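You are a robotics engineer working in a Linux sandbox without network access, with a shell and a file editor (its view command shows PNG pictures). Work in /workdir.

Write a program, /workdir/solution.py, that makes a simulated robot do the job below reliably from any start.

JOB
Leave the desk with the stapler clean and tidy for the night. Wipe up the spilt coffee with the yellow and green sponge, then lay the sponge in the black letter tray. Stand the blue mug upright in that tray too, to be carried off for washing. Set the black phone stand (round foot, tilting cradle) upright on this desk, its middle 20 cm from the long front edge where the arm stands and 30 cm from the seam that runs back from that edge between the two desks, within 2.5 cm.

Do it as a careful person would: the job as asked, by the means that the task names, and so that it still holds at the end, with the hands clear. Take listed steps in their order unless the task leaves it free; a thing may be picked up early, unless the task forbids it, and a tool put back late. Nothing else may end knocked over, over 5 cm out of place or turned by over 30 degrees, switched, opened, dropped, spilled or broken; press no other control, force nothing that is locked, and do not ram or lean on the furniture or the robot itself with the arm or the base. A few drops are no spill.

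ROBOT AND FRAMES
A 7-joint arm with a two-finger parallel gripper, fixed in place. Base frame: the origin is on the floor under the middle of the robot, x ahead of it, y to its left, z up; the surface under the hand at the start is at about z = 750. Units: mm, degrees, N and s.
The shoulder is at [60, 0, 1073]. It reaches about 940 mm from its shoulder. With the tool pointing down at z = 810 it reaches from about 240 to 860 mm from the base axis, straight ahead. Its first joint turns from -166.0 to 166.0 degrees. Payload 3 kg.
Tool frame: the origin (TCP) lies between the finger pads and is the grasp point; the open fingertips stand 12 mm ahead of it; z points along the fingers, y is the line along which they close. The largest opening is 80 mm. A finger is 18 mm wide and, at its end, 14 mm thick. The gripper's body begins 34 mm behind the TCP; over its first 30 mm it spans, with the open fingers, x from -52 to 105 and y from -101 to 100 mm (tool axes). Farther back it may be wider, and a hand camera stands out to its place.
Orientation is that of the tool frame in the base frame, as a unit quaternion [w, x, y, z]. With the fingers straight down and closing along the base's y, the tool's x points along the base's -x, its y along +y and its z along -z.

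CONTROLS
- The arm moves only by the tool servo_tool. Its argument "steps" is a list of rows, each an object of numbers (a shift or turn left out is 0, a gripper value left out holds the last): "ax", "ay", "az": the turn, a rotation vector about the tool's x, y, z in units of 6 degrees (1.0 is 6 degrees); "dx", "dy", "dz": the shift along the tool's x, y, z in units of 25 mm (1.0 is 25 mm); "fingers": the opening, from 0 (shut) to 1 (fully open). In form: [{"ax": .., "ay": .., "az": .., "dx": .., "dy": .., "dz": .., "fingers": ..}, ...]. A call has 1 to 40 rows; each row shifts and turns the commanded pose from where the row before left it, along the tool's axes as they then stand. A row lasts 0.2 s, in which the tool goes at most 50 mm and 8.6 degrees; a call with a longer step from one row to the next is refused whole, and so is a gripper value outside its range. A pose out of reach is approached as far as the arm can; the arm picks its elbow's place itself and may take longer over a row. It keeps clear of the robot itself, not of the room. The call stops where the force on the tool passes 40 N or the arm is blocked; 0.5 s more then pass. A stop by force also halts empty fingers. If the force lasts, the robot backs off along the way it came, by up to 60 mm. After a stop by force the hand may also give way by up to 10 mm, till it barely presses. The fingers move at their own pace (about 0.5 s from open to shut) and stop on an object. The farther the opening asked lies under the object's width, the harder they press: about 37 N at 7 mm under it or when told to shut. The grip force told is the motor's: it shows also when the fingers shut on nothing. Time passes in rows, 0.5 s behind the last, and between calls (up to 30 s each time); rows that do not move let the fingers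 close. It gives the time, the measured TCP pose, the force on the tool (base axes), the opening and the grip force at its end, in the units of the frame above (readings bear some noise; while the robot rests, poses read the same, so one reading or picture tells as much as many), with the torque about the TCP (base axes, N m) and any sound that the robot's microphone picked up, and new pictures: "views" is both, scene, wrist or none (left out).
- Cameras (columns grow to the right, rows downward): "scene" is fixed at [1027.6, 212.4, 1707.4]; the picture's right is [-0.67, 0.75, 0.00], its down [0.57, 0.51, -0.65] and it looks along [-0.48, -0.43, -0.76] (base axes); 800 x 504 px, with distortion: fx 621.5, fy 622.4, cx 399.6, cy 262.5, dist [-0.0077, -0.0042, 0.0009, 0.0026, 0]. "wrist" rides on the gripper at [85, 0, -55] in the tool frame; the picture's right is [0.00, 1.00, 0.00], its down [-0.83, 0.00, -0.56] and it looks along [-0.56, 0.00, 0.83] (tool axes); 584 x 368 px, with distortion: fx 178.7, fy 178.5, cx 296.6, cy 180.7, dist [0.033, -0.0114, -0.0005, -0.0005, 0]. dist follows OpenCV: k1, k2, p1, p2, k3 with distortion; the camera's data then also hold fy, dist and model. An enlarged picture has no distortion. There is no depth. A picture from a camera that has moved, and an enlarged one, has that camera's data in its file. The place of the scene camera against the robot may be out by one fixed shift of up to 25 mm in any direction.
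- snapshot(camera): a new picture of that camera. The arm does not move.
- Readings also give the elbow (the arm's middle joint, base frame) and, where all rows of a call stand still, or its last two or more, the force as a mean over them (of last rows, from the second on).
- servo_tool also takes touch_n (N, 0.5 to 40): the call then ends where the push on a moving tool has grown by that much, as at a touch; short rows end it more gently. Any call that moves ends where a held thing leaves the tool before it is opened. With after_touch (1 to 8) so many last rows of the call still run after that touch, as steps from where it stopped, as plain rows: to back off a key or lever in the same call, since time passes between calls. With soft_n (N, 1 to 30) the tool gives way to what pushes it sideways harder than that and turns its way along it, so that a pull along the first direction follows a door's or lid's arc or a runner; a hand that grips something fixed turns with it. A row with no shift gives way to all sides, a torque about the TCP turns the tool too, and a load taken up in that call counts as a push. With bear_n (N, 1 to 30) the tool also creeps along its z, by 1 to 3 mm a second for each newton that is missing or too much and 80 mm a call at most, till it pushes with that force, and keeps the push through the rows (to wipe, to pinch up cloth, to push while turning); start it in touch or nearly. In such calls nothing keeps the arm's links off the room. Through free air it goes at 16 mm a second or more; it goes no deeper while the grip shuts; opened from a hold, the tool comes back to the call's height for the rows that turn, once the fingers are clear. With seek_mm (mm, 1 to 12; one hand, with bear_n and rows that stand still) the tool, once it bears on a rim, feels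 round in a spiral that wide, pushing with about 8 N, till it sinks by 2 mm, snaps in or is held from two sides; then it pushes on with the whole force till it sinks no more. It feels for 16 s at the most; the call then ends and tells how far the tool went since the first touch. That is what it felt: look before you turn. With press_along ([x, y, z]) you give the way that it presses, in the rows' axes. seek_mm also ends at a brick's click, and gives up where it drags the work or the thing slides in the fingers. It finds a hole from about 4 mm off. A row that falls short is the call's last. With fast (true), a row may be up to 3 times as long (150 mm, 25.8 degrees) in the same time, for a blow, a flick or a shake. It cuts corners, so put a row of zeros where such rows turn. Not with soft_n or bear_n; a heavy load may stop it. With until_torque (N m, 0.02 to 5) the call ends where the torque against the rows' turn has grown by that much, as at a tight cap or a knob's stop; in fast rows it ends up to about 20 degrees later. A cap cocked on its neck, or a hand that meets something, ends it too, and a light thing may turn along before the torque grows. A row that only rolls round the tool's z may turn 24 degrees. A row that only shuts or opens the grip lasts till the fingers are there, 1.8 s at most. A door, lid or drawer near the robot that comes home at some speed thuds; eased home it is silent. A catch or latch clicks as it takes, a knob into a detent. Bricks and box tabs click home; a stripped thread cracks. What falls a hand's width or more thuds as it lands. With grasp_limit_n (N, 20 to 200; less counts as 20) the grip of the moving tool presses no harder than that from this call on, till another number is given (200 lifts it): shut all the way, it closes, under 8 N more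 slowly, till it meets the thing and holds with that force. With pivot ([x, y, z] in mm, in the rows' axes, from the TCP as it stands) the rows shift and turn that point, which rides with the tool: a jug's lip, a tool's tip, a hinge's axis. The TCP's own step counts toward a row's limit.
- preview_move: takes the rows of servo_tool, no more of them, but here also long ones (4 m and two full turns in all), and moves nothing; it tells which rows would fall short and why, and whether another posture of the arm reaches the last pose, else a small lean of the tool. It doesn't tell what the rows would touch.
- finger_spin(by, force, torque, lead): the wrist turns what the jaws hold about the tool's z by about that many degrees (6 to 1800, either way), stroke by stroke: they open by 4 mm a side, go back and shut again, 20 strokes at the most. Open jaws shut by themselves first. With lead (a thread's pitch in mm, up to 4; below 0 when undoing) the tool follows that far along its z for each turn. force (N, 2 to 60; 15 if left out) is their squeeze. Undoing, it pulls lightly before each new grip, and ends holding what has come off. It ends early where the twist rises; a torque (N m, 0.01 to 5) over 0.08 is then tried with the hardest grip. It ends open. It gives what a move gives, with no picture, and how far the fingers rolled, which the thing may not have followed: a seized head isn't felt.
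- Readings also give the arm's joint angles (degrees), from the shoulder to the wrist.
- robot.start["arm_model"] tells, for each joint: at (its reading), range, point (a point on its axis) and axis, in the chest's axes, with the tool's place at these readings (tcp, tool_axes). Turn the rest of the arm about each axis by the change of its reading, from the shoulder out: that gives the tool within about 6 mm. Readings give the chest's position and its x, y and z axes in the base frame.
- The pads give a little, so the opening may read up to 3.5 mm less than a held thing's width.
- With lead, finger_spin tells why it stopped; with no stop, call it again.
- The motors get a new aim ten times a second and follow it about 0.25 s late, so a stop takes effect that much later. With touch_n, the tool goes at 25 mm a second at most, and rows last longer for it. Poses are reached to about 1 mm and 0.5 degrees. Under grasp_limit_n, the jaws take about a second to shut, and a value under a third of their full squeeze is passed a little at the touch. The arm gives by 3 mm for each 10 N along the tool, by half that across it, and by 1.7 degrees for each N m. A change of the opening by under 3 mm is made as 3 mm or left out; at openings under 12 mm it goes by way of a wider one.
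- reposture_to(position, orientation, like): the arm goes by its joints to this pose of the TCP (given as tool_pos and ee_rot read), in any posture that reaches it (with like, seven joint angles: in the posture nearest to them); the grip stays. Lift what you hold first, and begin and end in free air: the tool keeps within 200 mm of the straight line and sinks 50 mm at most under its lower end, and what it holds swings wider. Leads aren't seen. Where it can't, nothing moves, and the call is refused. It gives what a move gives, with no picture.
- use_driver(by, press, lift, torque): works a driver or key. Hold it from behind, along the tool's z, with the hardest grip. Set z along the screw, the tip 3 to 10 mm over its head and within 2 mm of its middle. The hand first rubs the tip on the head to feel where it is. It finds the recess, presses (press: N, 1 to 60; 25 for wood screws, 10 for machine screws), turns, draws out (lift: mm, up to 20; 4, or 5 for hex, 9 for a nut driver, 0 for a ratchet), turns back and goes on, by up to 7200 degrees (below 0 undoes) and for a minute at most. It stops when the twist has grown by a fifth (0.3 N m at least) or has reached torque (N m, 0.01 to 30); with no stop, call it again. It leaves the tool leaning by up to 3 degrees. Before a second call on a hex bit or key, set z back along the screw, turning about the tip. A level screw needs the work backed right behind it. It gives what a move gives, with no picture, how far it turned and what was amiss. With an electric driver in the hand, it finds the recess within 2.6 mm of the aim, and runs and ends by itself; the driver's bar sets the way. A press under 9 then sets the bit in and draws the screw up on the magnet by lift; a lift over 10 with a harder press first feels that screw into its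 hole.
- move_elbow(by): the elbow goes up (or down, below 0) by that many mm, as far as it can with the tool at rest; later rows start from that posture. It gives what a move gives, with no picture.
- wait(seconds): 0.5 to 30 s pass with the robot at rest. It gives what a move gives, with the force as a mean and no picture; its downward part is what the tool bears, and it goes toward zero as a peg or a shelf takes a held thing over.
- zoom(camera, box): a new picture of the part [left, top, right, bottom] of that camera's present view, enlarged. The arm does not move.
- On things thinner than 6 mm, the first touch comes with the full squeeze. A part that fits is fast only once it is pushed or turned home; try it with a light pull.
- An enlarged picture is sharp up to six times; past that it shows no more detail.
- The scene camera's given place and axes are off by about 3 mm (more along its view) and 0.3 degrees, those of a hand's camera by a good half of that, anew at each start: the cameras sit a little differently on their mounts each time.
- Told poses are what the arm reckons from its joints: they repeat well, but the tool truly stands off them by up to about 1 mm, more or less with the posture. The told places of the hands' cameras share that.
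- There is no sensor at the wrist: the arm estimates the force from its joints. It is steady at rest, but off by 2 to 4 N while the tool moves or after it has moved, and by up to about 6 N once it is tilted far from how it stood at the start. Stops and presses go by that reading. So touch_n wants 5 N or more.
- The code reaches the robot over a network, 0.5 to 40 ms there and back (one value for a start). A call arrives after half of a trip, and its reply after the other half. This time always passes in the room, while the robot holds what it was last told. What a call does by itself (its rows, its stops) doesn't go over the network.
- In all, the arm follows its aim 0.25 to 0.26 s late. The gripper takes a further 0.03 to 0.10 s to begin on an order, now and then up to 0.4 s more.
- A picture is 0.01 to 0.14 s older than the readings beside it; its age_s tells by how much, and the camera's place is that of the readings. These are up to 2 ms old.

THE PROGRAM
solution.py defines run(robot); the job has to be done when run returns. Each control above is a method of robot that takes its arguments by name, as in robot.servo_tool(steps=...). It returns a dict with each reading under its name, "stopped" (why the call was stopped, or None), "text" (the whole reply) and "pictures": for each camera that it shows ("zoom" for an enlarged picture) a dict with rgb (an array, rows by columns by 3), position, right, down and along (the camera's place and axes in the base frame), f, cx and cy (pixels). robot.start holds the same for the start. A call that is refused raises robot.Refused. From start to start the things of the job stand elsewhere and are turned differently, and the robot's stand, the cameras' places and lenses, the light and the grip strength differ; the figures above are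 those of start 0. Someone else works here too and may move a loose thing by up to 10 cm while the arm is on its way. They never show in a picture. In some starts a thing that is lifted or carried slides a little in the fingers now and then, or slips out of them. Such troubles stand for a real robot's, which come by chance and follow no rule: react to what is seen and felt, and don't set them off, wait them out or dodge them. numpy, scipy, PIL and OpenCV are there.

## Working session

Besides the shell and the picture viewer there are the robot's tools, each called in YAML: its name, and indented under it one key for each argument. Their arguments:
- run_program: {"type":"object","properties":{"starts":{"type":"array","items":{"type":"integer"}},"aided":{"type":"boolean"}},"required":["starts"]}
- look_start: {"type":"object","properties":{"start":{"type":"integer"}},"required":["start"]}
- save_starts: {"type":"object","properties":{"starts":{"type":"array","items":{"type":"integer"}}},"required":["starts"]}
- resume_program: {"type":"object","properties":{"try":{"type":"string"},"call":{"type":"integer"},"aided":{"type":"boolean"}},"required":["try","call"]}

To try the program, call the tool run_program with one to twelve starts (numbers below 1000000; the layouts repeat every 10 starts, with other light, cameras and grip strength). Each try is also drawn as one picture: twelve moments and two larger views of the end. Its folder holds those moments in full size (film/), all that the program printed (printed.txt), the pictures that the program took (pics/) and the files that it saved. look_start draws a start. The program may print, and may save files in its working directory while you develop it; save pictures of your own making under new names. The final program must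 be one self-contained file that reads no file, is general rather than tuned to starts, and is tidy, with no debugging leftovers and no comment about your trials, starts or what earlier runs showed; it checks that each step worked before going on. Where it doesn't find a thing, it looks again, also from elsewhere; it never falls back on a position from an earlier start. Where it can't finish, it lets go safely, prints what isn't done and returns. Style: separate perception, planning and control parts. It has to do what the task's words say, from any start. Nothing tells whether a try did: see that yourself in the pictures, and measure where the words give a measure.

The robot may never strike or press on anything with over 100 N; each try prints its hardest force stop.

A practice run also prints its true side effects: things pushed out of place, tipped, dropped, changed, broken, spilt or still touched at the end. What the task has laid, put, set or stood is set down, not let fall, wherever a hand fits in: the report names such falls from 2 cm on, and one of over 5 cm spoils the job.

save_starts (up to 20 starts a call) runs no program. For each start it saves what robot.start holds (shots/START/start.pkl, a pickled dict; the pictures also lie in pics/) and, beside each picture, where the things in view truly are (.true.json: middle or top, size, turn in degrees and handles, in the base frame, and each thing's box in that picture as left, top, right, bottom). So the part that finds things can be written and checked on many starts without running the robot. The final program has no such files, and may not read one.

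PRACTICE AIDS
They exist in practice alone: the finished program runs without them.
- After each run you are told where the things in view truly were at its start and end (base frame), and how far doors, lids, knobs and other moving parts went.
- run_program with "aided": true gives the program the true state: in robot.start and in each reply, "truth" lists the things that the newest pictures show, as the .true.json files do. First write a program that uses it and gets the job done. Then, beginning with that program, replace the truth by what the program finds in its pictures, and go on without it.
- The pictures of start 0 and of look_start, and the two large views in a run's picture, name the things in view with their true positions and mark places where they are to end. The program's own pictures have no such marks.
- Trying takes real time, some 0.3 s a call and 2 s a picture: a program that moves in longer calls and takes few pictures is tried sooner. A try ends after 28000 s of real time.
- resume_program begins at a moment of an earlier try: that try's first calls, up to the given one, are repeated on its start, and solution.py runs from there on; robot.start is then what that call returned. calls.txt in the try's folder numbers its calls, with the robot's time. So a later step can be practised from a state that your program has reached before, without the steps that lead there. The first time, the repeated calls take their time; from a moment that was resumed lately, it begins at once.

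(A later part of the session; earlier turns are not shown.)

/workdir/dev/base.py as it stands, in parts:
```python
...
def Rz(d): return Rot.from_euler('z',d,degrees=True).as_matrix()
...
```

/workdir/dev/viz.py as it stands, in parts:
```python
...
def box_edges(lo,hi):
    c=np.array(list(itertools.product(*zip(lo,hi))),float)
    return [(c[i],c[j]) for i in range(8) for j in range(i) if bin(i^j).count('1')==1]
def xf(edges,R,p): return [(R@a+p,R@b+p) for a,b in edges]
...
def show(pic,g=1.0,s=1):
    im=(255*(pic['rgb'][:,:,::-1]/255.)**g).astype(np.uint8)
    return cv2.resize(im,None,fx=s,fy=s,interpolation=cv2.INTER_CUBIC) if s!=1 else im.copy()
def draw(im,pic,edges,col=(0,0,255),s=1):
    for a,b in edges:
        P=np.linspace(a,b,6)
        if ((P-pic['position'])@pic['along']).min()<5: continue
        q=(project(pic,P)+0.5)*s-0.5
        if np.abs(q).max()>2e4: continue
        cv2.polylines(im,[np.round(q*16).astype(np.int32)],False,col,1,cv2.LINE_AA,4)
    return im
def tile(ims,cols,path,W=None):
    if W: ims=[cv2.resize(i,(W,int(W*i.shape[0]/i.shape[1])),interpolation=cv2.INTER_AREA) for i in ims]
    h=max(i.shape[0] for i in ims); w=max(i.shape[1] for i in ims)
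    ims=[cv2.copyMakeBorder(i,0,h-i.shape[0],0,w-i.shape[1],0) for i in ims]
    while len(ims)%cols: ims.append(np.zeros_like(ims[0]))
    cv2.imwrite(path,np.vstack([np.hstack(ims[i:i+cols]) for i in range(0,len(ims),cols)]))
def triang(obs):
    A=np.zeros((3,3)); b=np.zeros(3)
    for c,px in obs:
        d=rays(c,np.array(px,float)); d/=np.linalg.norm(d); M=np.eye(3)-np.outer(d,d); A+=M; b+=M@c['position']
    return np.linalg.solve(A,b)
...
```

View /workdir/dev/t.png

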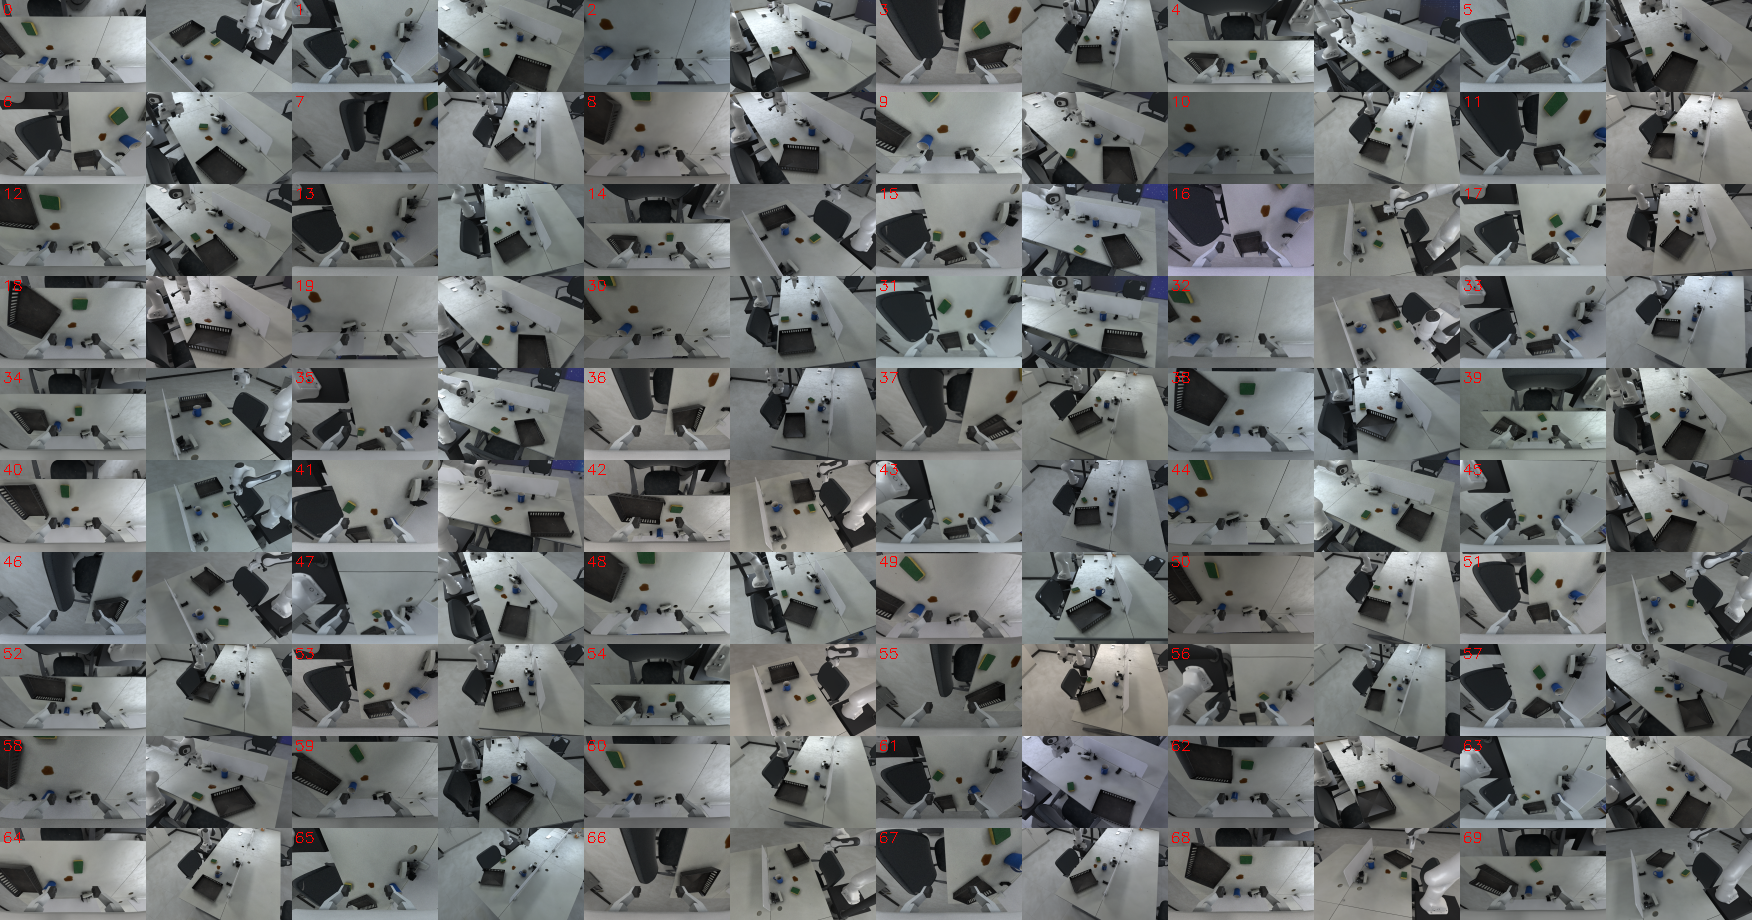

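```bash
cd /workdir/dev; cat > fit_stapler.py <<'E'
from viz import *
S=pickle.load(open('../runs/004_start12/shots.pkl','rb'))
V=[S[i] for i in (5,8,11,14,17,20)]
def loc(P): return Rz(80)@(P-[736,-124,750])
print('front far',loc(triang([(S[5],(217,229)),(S[14],(217,275)),(S[11],(203,255)),(S[20],(193,263))])))
print('front near',loc(triang([(S[5],(210,178)),(S[14],(188,228)),(S[11],(203,209)),(S[20],(192,222))])))
print('rear near',loc(triang([(S[5],(397,133)),(S[14],(391,88)),(S[11],(436,137)),(S[20],(445,141))])))
xs=np.array([-59,-40,-20,0,20,38,52.]); zs=np.array([26,39,47.5,52,54.5,54.5,53.])
ims=[]
for s in V:
    im=show(s,0.8)
    for y in (-15,15):
        P=np.c_[xs,np.full(7,y),zs]@Rz(-80).T+[736,-124,750]; draw(im,s,list(zip(P,P[1:])))
    draw(im,s,xf(box_edges([-58.5,-16,0],[58.5,16,0.1]),Rz(-80),np.array([736,-124,750])),(0,255,0))
    ims.append(im[60:330,140:480])
tile(ims,3,'t.png')
for s in (20,23,24):
    print(s,np.percentile(pickle.load(open(f'../runs/008_start{s}/data.pkl','rb'))['start']['pictures']['wrist']['rgb'],[5,50,95]))
E
python3 fit_stapler.py
```

```text
front far [50.28 12.61 56.73]
front near [ 50.18 -13.53  54.56]
rear near [-60.58 -14.43  27.19]
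20 [ 25. 108. 164.]
23 [ 22. 108. 153.]
24 [ 42. 213. 255.]
```

View /workdir/dev/t.png

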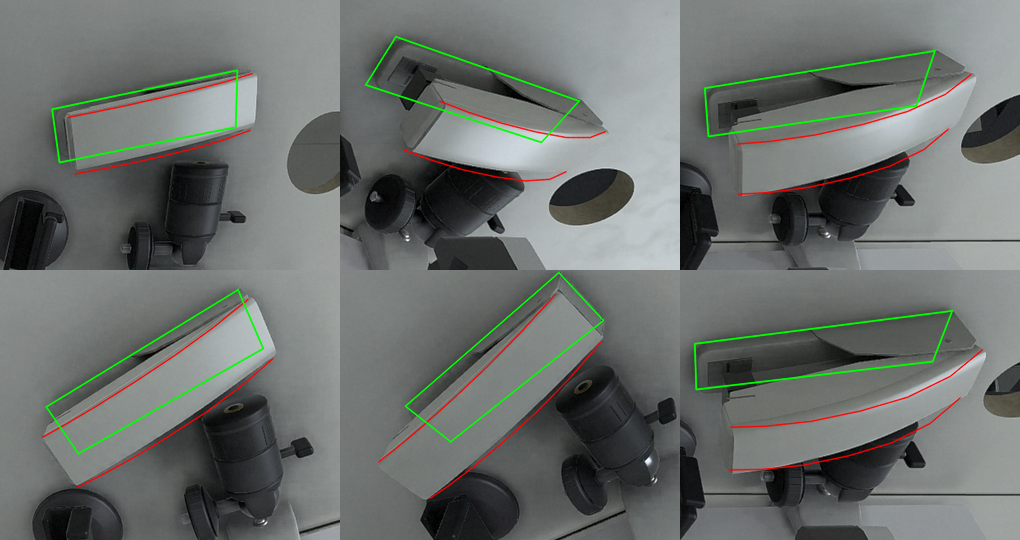

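```bash
cd /workdir; ls; ls dev dev/src runs; cat dev/src/10_geometry.py
```

```text
dev
pics
runs
shots
solution.py
start0
dev:
base.py
e1.py
e2.py
e3.py
e4.py
e5.py
e6.py
fit_stand.py
fit_stapler.py
h1.py
m_scene0.png
m_scene1.png
m_scene2.png
m_wrist0.png
m_wrist1.png
m_wrist2.png
mont.py
src
t.png
t2.png
tile.py
v1.py
v2.py
v3.py
v4.py
v5.py
v6.py
v7.py
viz.py
vs.py

dev/src:
10_geometry.py

runs:
002_start1
003_start2
004_start12
005_start12
006_start12
007_start12
008_start20
008_start21
008_start22
008_start23
008_start24
008_start25
008_start26
008_start27
008_start28
008_start29
"""Tidy the desk: wipe up the coffee, put the sponge and the mug in the letter tray, and
set the phone stand at its place.

The file has five parts: geometry and shapes, perception (pictures to poses), planning
(poses to grasps, places and paths), control (paths to robot calls) and the job itself.
Lengths are in mm and angles in degrees. A pose is a 4 x 4 matrix in the base frame.
"""
import itertools
from collections import namedtuple

import cv2
import numpy as np
from scipy.spatial.transform import Rotation

DESK_Z = 750.0
GOAL_FROM_EDGE = 200.0
GOAL_FROM_SEAM = 300.0
GOAL_TOLERANCE = 25.0


class Setback(Exception):
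    """A step went wrong in a way that another try may mend."""


class Unfinished(Exception):
    """A part of the job cannot be done."""


# ======================================================================================
# Geometry and shapes
# ======================================================================================

UP = np.array([0.0, 0.0, 1.0])


def wrap(angle, low=-180.0):
    return (angle - low) % 360.0 + low


def heading(vector):
    """Direction of a vector seen from above."""
    return np.degrees(np.arctan2(vector[..., 1], vector[..., 0]))


def direction(angle):
    """Level unit vector with this heading."""
    a = np.radians(angle)
    return np.stack([np.cos(a), np.sin(a), np.zeros_like(a)], -1)


def shift(x, y, z):
    """Pose of a pure shift. Like turn(), it takes arrays and gives a stack of poses."""
    offset = np.stack(np.broadcast_arrays(x, y, z), -1)
    pose = np.tile(np.eye(4), offset.shape[:-1] + (1, 1))
    pose[..., :3, 3] = offset
    return pose


def turn(axis, angle):
    """Pose of a pure turn about the axis 'x', 'y' or 'z'."""
    a = np.radians(angle)
    i, j = {"x": (1, 2), "y": (2, 0), "z": (0, 1)}[axis]
    pose = np.tile(np.eye(4), np.shape(a) + (1, 1))
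    pose[..., i, i] = pose[..., j, j] = np.cos(a)
    pose[..., j, i] = np.sin(a)
    pose[..., i, j] = -np.sin(a)
    return pose


def standing(x, y, z, yaw):
    """Pose of an upright thing."""
    return shift(x, y, z) @ turn("z", yaw)


def moved(pose, offset):
    """The pose, shifted along the base axes."""
    pose = pose.copy()
    pose[..., :3, 3] += offset
    return pose


def place(pose):
    return pose[..., :3, 3]


def yaw_of(pose):
    return heading(pose[..., :3, 0])


def lean_of(pose):
    """Angle between a thing's own up and the true up."""
    return np.degrees(np.arccos(np.clip(pose[..., 2, 2], -1.0, 1.0)))


def apply(pose, points):
    """Points of the pose's frame, in the base frame."""
    return points @ np.swapaxes(pose[..., :3, :3], -1, -2) + pose[..., None, :3, 3]


def inverse(pose):
    return np.linalg.inv(pose)


def distance(a, b):
    """Level distance between two poses."""
    return np.linalg.norm(place(a)[..., :2] - place(b)[..., :2], axis=-1)


def angle_between(a, b):
    return np.degrees(Rotation.from_matrix(a[:3, :3].T @ b[:3, :3]).magnitude())


def tool_pose(point, yaw, tilt):
    """Hand at a point with its camera looking toward the heading yaw. The fingers point
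    down, swung toward that heading by tilt, and close along a level line."""
    point = np.asarray(point, float)
    return (standing(point[..., 0], point[..., 1], point[..., 2], yaw)
            @ turn("y", 180.0 - np.asarray(tilt, float)))


def combinations(*ranges):
    """Every combination of the ranges' values, as one flat array for each range."""
    return [grid.ravel().astype(float) for grid in np.meshgrid(*ranges, indexing="ij")]


def block(xs, ys, zs):
    """Corners of a box."""
    return np.array(list(itertools.product(xs, ys, zs)), float)


def ring(radius, z, count=28):
    return radius * direction(np.arange(count) * 360.0 / count) + z * UP


def rounded_outline(half_x, half_y, radius, z):
    angles = (np.arange(24) + 0.5) * 15.0
    rays = direction(angles)
    return np.sign(rays) * [half_x - radius, half_y - radius, 0.0] + radius * rays + z * UP


def frame_points(corners, spacing=7.0):
    """Points along the twelve edges of a solid whose corners are ordered as by block()."""
    points = []
    for i, j in itertools.combinations(range(8), 2):
        if (i ^ j) in (1, 2, 4):
            count = int(np.linalg.norm(corners[i] - corners[j]) / spacing) + 2
            points.append(np.linspace(corners[i], corners[j], count))
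    return np.vstack(points)


# A shape is a list of convex parts, each given by its corners. Things have their origin
# in the middle of their underside.

SPONGE_LENGTH, SPONGE_WIDTH, SPONGE_HEIGHT = 90.0, 60.0, 32.0
SPONGE = [np.vstack([rounded_outline(SPONGE_LENGTH / 2, SPONGE_WIDTH / 2, 9.0, z)
                     for z in (1.0, SPONGE_HEIGHT - 0.5)])]

MUG_RADIUS, MUG_HEIGHT, MUG_WALL = 39.0, 95.0, 4.5
MUG_HANDLE_REACH = 77.0
MUG_HANDLE_LINE = [(38, 76), (50, 78), (63, 73), (71, 60), (71, 46), (64, 32), (52, 22), (38, 18)]
MUG = [np.vstack([ring(MUG_RADIUS - 2.0, 0.5), ring(MUG_RADIUS, 5.0), ring(MUG_RADIUS, MUG_HEIGHT - 1.0)])]
MUG += [np.vstack([block((x - 4.5, x + 4.5), (-5.5, 5.5), (z - 4.5, z + 4.5)) for x, z in ends])
        for ends in zip(MUG_HANDLE_LINE, MUG_HANDLE_LINE[1:])]
MUG_MOUTH = ring(MUG_RADIUS - 2.0, MUG_HEIGHT)

STAND_RADIUS, STAND_HEIGHT = 28.5, 62.5
STAND_PLATE_Y = 8.0
STAND = [np.vstack([ring(STAND_RADIUS, 0.5), ring(STAND_RADIUS, 4.0), ring(15.0, 11.0)]),   # foot
         np.vstack([ring(7.0, 5.0, 8), ring(7.0, 22.0, 8)]),                               # neck
         block((-22.5, 22.5), (4.4, 11.8), (20.0, STAND_HEIGHT)),                          # back plate
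         block((-22.5, 22.5), (-12.5, 11.8), (20.0, 25.5)),                                # shelf
         block((-22.5, 22.5), (-12.5, -8.9), (20.0, 34.3)),                                # lip
         block((21.5, 26.6), (8.8, 15.8), (27.0, 55.0)),                                   # side jaws
         block((-26.6, -21.5), (8.8, 15.8), (27.0, 55.0))]

TRAY_HALF_X, TRAY_HALF_Y, TRAY_HEIGHT, TRAY_FLOOR = 126.0, 171.0, 65.0, 4.0
TRAY_INNER_X, TRAY_INNER_Y = 120.0, 165.0
TRAY = [block((-TRAY_HALF_X, TRAY_HALF_X), (-TRAY_HALF_Y, TRAY_HALF_Y), (0.0, 8.0)),
        block((-TRAY_HALF_X, TRAY_HALF_X), (TRAY_INNER_Y, TRAY_HALF_Y), (0.0, TRAY_HEIGHT))]
TRAY += [block((side * TRAY_INNER_X, side * TRAY_HALF_X), (-TRAY_HALF_Y, TRAY_HALF_Y), (0.0, TRAY_HEIGHT))
         for side in (-1, 1)]
TRAY += [block((side * 98.0, side * TRAY_HALF_X), (-TRAY_HALF_Y, -TRAY_INNER_Y), (0.0, TRAY_HEIGHT))
         for side in (-1, 1)]

PARTITION_HEIGHT = 228.0
PARTITION_BEFORE_SEAM = 6.0

CAMERA_AT = np.array([85.0, 0.0, -55.0])
CAMERA_SLANT = 34.2
FULL_OPENING = 80.0


def hand_shape(opening):
    """The hand in the tool frame, from the fingertips up to the wrist."""
    def tapered(lower, upper):
        return np.array([(x * hx, y * hy, z) for x in (-1, 1) for y in (-1, 1)
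                         for hx, hy, z in (lower, upper)])

    half = opening / 2
    parts = [tapered((19.0, 101.0, -34.0), (30.0, 103.0, -100.0)),
             block((-52.0, -31.0), (-17.0, 17.0), (-81.0, -43.0)),
             apply(shift(*CAMERA_AT) @ turn("y", -CAMERA_SLANT), block((-12.5, 12.5), (-12.5, 12.5), (-24.0, 0.0))),
             apply(shift(90.0, 0.0, -66.0) @ turn("y", -24.0), block((-70.0, 0.0), (-5.0, 5.0), (-5.0, 5.0))),
             block((-32.0, 32.0), (-105.0, 105.0), (-150.0, -100.0)),
             block((-45.0, 45.0), (-45.0, 45.0), (-260.0, -105.0))]
    for side in (-1, 1):
        parts.append(block((-9.5, 9.5), (side * half, side * (half + 14.5)), (-9.0, 12.0)))
        parts.append(np.array([(x * hx, side * (half + y), z) for x in (-1, 1)
                               for ys in ((2.0, 8.0), (16.0, 28.0))
                               for hx, y, z in zip((9.5, 11.0), ys, (-9.0, -34.0))]))
    return parts


def hand_points(opening):
    """Points over the hand's surface, for measuring its clearance."""
    parts = hand_shape(opening)
    underside = np.linspace((0.0, -101.0, -34.0), (0.0, 101.0, -34.0), 30)
    return np.vstack([frame_points(part, 8.0 if part[:, 2].max() > -100.0 else 40.0) for part in parts]
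                     + [underside])
```

```bash
cd /workdir; cat dev/base.py dev/viz.py; cat dev/e6.py
```

```text
import numpy as np, cv2, pickle, os, sys, time
from scipy.spatial.transform import Rotation as Rot
np.set_printoptions(precision=2, suppress=True, linewidth=160)

def quat_R(q): return Rot.from_quat([q[1],q[2],q[3],q[0]]).as_matrix()
def R_quat(R):
    x,y,z,w=Rot.from_matrix(R).as_quat(); return [float(w),float(x),float(y),float(z)]
def Rz(d): return Rot.from_euler('z',d,degrees=True).as_matrix()
def Ry(d): return Rot.from_euler('y',d,degrees=True).as_matrix()
def Rx(d): return Rot.from_euler('x',d,degrees=True).as_matrix()
DOWN=np.diag([-1.,1,-1])
def rows_between(p0,R0,p1,R1,mm=40,deg=8):
    rv=Rot.from_matrix(R0.T@R1).as_rotvec()
    n=max(1,int(np.ceil(max(np.linalg.norm(p1-p0)/mm,np.degrees(np.linalg.norm(rv))/deg))))
    rows=[]
    for i in range(n):
        R=R0@Rot.from_rotvec(rv*i/n).as_matrix()
        d=R.T@(p1-p0)/n/25; a=np.degrees(rv)/n/6
        rows.append(dict(dx=float(d[0]),dy=float(d[1]),dz=float(d[2]),ax=float(a[0]),ay=float(a[1]),az=float(a[2])))
    return rows
class A:
    def __init__(s,robot):
        s.r=robot; s.last=robot.start; s.shots=[]
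    @property
    def p(s): return np.array(s.last['tool_pos'],float)
    @property
    def R(s): return quat_R(s.last['ee_rot'])
    def go(s,p,R=None,mm=40,fingers=None,**kw):
        R=s.R if R is None else R
        rows=rows_between(s.p,s.R,np.array(p,float),R,mm)
        if fingers is not None: rows[0]['fingers']=fingers
        for i in range(0,len(rows),40):
            s.last=s.r.servo_tool(steps=rows[i:i+40],**kw)
            if s.last['stopped']: break
        if s.last['stopped'] or np.abs(s.p-p).max()>5: print('go',np.round(p,1),'err',s.p-p,'ang %.2f'%np.degrees(Rot.from_matrix(s.R.T@R).magnitude()),s.last['stopped'],'F',s.last['wrist_force'],'q',s.last['joint angles'],'t',s.last['clock'])
        return s.last
    def grip(s,f,**kw):
        s.last=s.r.servo_tool(steps=[dict(fingers=f)],**kw)
        print('grip',f,s.last['width'],s.last['finger_force'],s.last['wrist_force'],s.last['stopped'])
    def snap(s,cam,tag=''):
        r=s.r.snapshot(camera=cam); p=r['pictures'][cam]; p=dict(p,tag=tag,cam=cam,tool=(s.p,s.R)); s.shots.append(p); return p
    def zoom(s,cam,box,tag=''):
        r=s.r.zoom(camera=cam,box=[int(round(b)) for b in box]); p=r['pictures']['zoom']; p=dict(p,tag=tag,cam='zoom'+cam,box=box,tool=(s.p,s.R)); s.shots.append(p); return p
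    def zoom_at(s,pic,P,k,tag=''):
        h,w=pic['rgb'].shape[:2]; c=project(pic,P)
        bw,bh=w/k,h/k
        x=np.clip(c[0]-bw/2,0,w-bw); y=np.clip(c[1]-bh/2,0,h-bh)
        return s.zoom(pic['cam'],[x,y,x+bw,y+bh],tag)
    def save(s,name='shots.pkl'):
        pickle.dump(s.shots,open(name,'wb'))
def project(c,P):
    d=np.asarray(P,float)-c['position']
    z=d@c['along']; x=d@c['right']/z; y=d@c['down']/z
    k=c.get('dist')
    if k is not None:
        r2=x*x+y*y; g=1+k[0]*r2+k[1]*r2*r2+k[4]*r2**3
        x,y=x*g+2*k[2]*x*y+k[3]*(r2+2*x*x), y*g+k[2]*(r2+2*y*y)+2*k[3]*x*y
    return np.stack([c['f']*x+c['cx'],c.get('fy',c['f'])*y+c['cy']],-1)
def rays(c,px):
    px=np.asarray(px,float); x=(px[...,0]-c['cx'])/c['f']; y=(px[...,1]-c['cy'])/c.get('fy',c['f'])
    k=c.get('dist')
    if k is not None:
        x0,y0=x,y
        for _ in range(12):
            r2=x*x+y*y; g=1+k[0]*r2+k[1]*r2*r2+k[4]*r2**3
            x,y=(x0-2*k[2]*x*y-k[3]*(r2+2*x*x))/g,(y0-k[2]*(r2+2*y*y)-2*k[3]*x*y)/g
    return x[...,None]*c['right']+y[...,None]*c['down']+c['along']
def onplane(c,px,z):
    d=rays(c,px); return c['position']+d*((z-c['position'][2])/d[...,2])[...,None]

SH=np.array([60,0,1073.])
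def azim(p): return np.degrees(np.arctan2(p[1]-SH[1],p[0]-SH[0]))
def ori(yaw,tilt=0,toward=None):
    toward=yaw if toward is None else toward
    return Rz(toward)@Ry(-tilt)@Rz(yaw-toward)@DOWN
def split(R):
    z=R[:,2]; ax=np.cross([0,0,-1],z); s=np.linalg.norm(ax)
    sw=ax/max(s,1e-9)*np.arctan2(s,-z[2])
    F=Rot.from_rotvec(-sw).as_matrix()@R@DOWN
    return sw,np.degrees(np.arctan2(F[1,0],F[0,0]))
def wrap(a,lo=-180): return (a-lo)%360+lo
def path(p0,R0,p1,R1,mm=40,deg=7.5):
    s0,y0=split(R0); s1,y1=split(R1)
    a0=azim(p0); a1=a0+wrap(azim(p1)-a0)
    y0=a0+wrap(y0-a0,-135); y1=a1+wrap(y1-a1,-135)
    n=max(1,int(np.ceil(max(np.linalg.norm(p1-p0)/mm,np.hypot(y1-y0,1.3*np.degrees(np.linalg.norm(s1-s0)))/deg))))
    return [(p0+(p1-p0)*t,Rot.from_rotvec(s0+(s1-s0)*t).as_matrix()@Rz(y0+(y1-y0)*t)@DOWN) for t in np.linspace(0,1,n+1)]
def to_rows(poses):
    rows=[]
    for (p0,R0),(p1,R1) in zip(poses,poses[1:]):
        d=R0.T@(p1-p0)/25; a=np.degrees(Rot.from_matrix(R0.T@R1).as_rotvec())/6
        rows.append(dict(zip(['dx','dy','dz','ax','ay','az'],map(float,[*d,*a]))))
    return rows
def rows_between(p0,R0,p1,R1,mm=40): return to_rows(path(p0,R0,p1,R1,mm))
def stretch(p,R):
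    v=p-207*R[:,2]-SH; a=v@R[:,2]; b=np.linalg.norm(v-a*R[:,2]); return np.hypot(a,b-88)
CAM=np.array([85,0,-55.]); CAMAX=np.array([-0.5615,0,0.8275])
def truth(robot,name):
    return [t for t in robot.start['truth'] if t['name']==name][0]
from base import *
import itertools
def box_edges(lo,hi):
    c=np.array(list(itertools.product(*zip(lo,hi))),float)
    return [(c[i],c[j]) for i in range(8) for j in range(i) if bin(i^j).count('1')==1]
def xf(edges,R,p): return [(R@a+p,R@b+p) for a,b in edges]
def circle(c,r,z,n=48):
    t=np.linspace(0,2*np.pi,n+1); P=np.c_[c[0]+r*np.cos(t),c[1]+r*np.sin(t),np.full(n+1,z)]
    return list(zip(P[:-1],P[1:]))
def show(pic,g=1.0,s=1):
    im=(255*(pic['rgb'][:,:,::-1]/255.)**g).astype(np.uint8)
    return cv2.resize(im,None,fx=s,fy=s,interpolation=cv2.INTER_CUBIC) if s!=1 else im.copy()
def draw(im,pic,edges,col=(0,0,255),s=1):
    for a,b in edges:
        P=np.linspace(a,b,6)
        if ((P-pic['position'])@pic['along']).min()<5: continue
        q=(project(pic,P)+0.5)*s-0.5
        if np.abs(q).max()>2e4: continue
        cv2.polylines(im,[np.round(q*16).astype(np.int32)],False,col,1,cv2.LINE_AA,4)
    return im
def tile(ims,cols,path,W=None):
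    if W: ims=[cv2.resize(i,(W,int(W*i.shape[0]/i.shape[1])),interpolation=cv2.INTER_AREA) for i in ims]
    h=max(i.shape[0] for i in ims); w=max(i.shape[1] for i in ims)
    ims=[cv2.copyMakeBorder(i,0,h-i.shape[0],0,w-i.shape[1],0) for i in ims]
    while len(ims)%cols: ims.append(np.zeros_like(ims[0]))
    cv2.imwrite(path,np.vstack([np.hstack(ims[i:i+cols]) for i in range(0,len(ims),cols)]))
def triang(obs):
    A=np.zeros((3,3)); b=np.zeros(3)
    for c,px in obs:
        d=rays(c,np.array(px,float)); d/=np.linalg.norm(d); M=np.eye(3)-np.outer(d,d); A+=M; b+=M@c['position']
    return np.linalg.solve(A,b)
def ortho(c,x0,x1,y0,y1,res,z=750):
    xs=np.arange(x1,x0,-res); ys=np.arange(y1,y0,-res)
    X,Y=np.meshgrid(xs,ys,indexing='ij'); P=np.stack([X,Y,np.full_like(X,z)],-1).astype(float)
    d=P-c['position']; zz=d@c['along']; ok=(zz>1)&(np.hypot(d@c['right'],d@c['down'])<2.0*zz)
    q=project(c,P).astype(np.float32); q[~ok]=-10
    return cv2.remap(c['rgb'][:,:,::-1].copy(),q[...,0],q[...,1],cv2.INTER_LINEAR)
def run(robot):
    a=A(robot); T={}
    for s in [robot.start]:
        for t in s['truth']: T[t['name']]=t
    def snap(tag):
        w=a.snap('wrist',tag); w['width']=a.last['width']; return w
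    az=np.mean([azim(T[n]['centre']) for n in ('sponge','mug')])
    a.go(a.p+[0,0,60])
    for d in (-40,0,40):
        a.go(SH*[1,1,0]+Rz(az+d)@[400,0,1180],ori(az+d,-15)); snap('survey')
        for t in a.last['truth']: T[t['name']]=t
    dy=T['front right desk']['yaw']+90
    def look(P,yaw,back,h,k,tag,tilt=0):
        P=np.array(P,float); R=ori(yaw,tilt)
        while True:
            p=P+Rz(yaw)@[-back,0,h]-R@CAM
            if stretch(p,R)<705: break
            back+=10
        a.go(p,R); w=snap(tag+'_wide'); z=a.zoom_at(w,P,k,tag); z['width']=80
    S=np.array(T['phone stand']['centre'])+[0,0,20]
    Q=S-Rz(dy)@[35,-20,0]
    look(Q,dy-8,110,290,3,'stand')
    look(Q,dy+25,150,270,3,'stand')
    M=T['mug']['centre']; look(M,azim(M),160,280,3,'mug')
    t=T['letter tray']; P=t.get('top',t.get('centre')); look(P,azim(P),130,400,1.5,'tray',-8)
    P=T['sponge']['centre']; look(P,azim(P),50,280,3,'sponge')
    for t in a.last['truth']: T[t['name']]=t
    pickle.dump(dict(shots=a.shots,truth=T,start=robot.start),open('data.pkl','wb'))
```

View /workdir/start0/pics/000_scene.png

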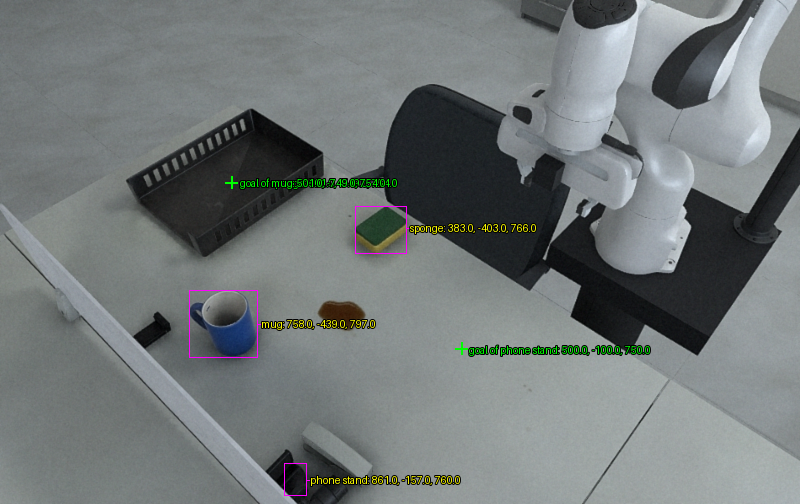

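```bash
cd /workdir/dev; cat > m1.py <<'E'
from viz import *
ims=[]
for s in range(20,30):
    d=pickle.load(open(f'../runs/008_start{s}/data.pkl','rb'))
    ims.append(show(d['start']['pictures']['scene']))
    T=d['truth']
    print(s,{k:(np.round(v.get('centre',v.get('top'))).tolist(),v.get('yaw')) for k,v in T.items() if k in('sponge','mug','phone stand','letter tray','stapler','front right desk')})
    if s==20: print(T.keys()); print([ (k,v) for k,v in T.items()][:20])
tile(ims,3,'t.png',W=620)
E
python m1.py
```

```text
20 {'sponge': ([383.0, -403.0, 766.0], None), 'letter tray': ([501.0, -749.0, 782.0], 90.0), 'mug': ([758.0, -439.0, 797.0], -64.0), 'phone stand': ([861.0, -157.0, 760.0], -178.0), 'front right desk': ([590.0, -400.0, 750.0], -90.0)}
dict_keys(['sponge', 'letter tray', 'mug', 'phone stand', 'front right desk'])
[('sponge', {'name': 'sponge', 'centre': [383.0, -403.0, 766.0], 'corners': [[429.0, -375.0, 753.0], [340.0, -371.0, 767.0], [337.0, -431.0, 753.0], [427.0, -435.0, 753.0]], 'top_z': 782.0}), ('letter tray', {'name': 'letter tray', 'centre': [501.0, -749.0, 782.0], 'size': [255.0, 345.0, 65.0], 'yaw': 90.0, 'tilt': 0, 'foot_top_z': [750.0, 815.0]}), ('mug', {'name': 'mug', 'centre': [758.0, -439.0, 797.0], 'size': [116.0, 78.0, 95.0], 'yaw': -64.0, 'tilt': 0, 'foot_top_z': [750.0, 845.0], 'handles': [[781.0, -487.0, 805.0]]}), ('phone stand', {'name': 'phone stand', 'centre': [861.0, -157.0, 760.0], 'size': [57.0, 57.0, 21.0], 'yaw': -178.0, 'tilt': 0, 'foot_top_z': [750.0, 771.0]}), ('front right desk', {'name': 'front right desk', 'top': [590.0, -400.0, 750.0], 'size': [1160.0, 560.0], 'yaw': -90.0})]
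21 {'sponge': ([307.0, 377.0, 766.0], None), 'letter tray': ([782.0, 436.0, 754.0], 105.0), 'mug': ([473.0, 735.0, 797.0], -83.0), 'phone stand': ([259.0, 863.0, 760.0], 117.0), 'front right desk': ([450.0, 590.0, 750.0], 0.0)}
22 {'sponge': ([363.0, -295.0, 766.0], None), 'letter tray': ([368.0, -584.0, 782.0], 172.0), 'mug': ([716.0, -421.0, 797.0], 165.0), 'phone stand': ([809.0, -201.0, 760.0], -14.0), 'front right desk': ([540.0, -400.0, 750.0], -90.0)}
23 {'sponge': ([452.0, 367.0, 766.0], None), 'letter tray': ([713.0, 505.0, 782.0], -162.0), 'mug': ([402.0, 788.0, 797.0], -145.0), 'phone stand': ([250.0, 818.0, 760.0], -57.0), 'front right desk': ([450.0, 540.0, 750.0], 0.0)}
24 {'sponge': ([353.0, -289.0, 766.0], None), 'letter tray': ([504.0, -770.0, 754.0], 85.0), 'mug': ([553.0, -523.0, 797.0], 36.0), 'phone stand': ([764.0, -214.0, 760.0], -155.0), 'front right desk': ([490.0, -450.0, 750.0], -90.0), 'stapler': ([686.0, -174.0, 763.0], -80.0)}
25 {'sponge': ([479.0, 297.0, 766.0], None), 'letter tray': ([827.0, 420.0, 782.0], 35.0), 'mug': ([483.0, 725.0, 797.0], -54.0), 'phone stand': ([321.0, 828.0, 760.0], 180.0), 'front right desk': ([550.0, 540.0, 750.0], 0.0)}
26 {'sponge': ([202.0, 611.0, 766.0], None), 'letter tray': ([737.0, 490.0, 754.0], 103.0), 'mug': ([388.0, 786.0, 797.0], 70.0), 'phone stand': ([210.0, 865.0, 761.0], 15.0), 'front right desk': ([450.0, 590.0, 750.0], 0.0), 'stapler': ([174.0, 786.0, 763.0], 10.0)}
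27 {'sponge': ([277.0, 520.0, 766.0], None), 'letter tray': ([764.0, 513.0, 754.0], -127.0), 'mug': ([427.0, 695.0, 797.0], 26.0), 'phone stand': ([291.0, 804.0, 760.0], 9.0), 'front right desk': ([500.0, 540.0, 750.0], 0.0), 'stapler': ([224.0, 736.0, 763.0], 10.0)}
28 {'sponge': ([286.0, -315.0, 766.0], None), 'letter tray': ([385.0, -646.0, 782.0], -131.0), 'mug': ([715.0, -403.0, 797.0], 35.0), 'phone stand': ([768.0, -239.0, 760.0], 53.0), 'front right desk': ([490.0, -450.0, 750.0], -90.0)}
29 {'sponge': ([269.0, -418.0, 766.0], None), 'letter tray': ([464.0, -814.0, 754.0], -48.0), 'mug': ([578.0, -495.0, 797.0], 0.0), 'phone stand': ([754.0, -241.0, 760.0], -81.0), 'front right desk': ([490.0, -450.0, 750.0], -90.0), 'stapler': ([686.0, -174.0, 763.0], -80.0)}
```

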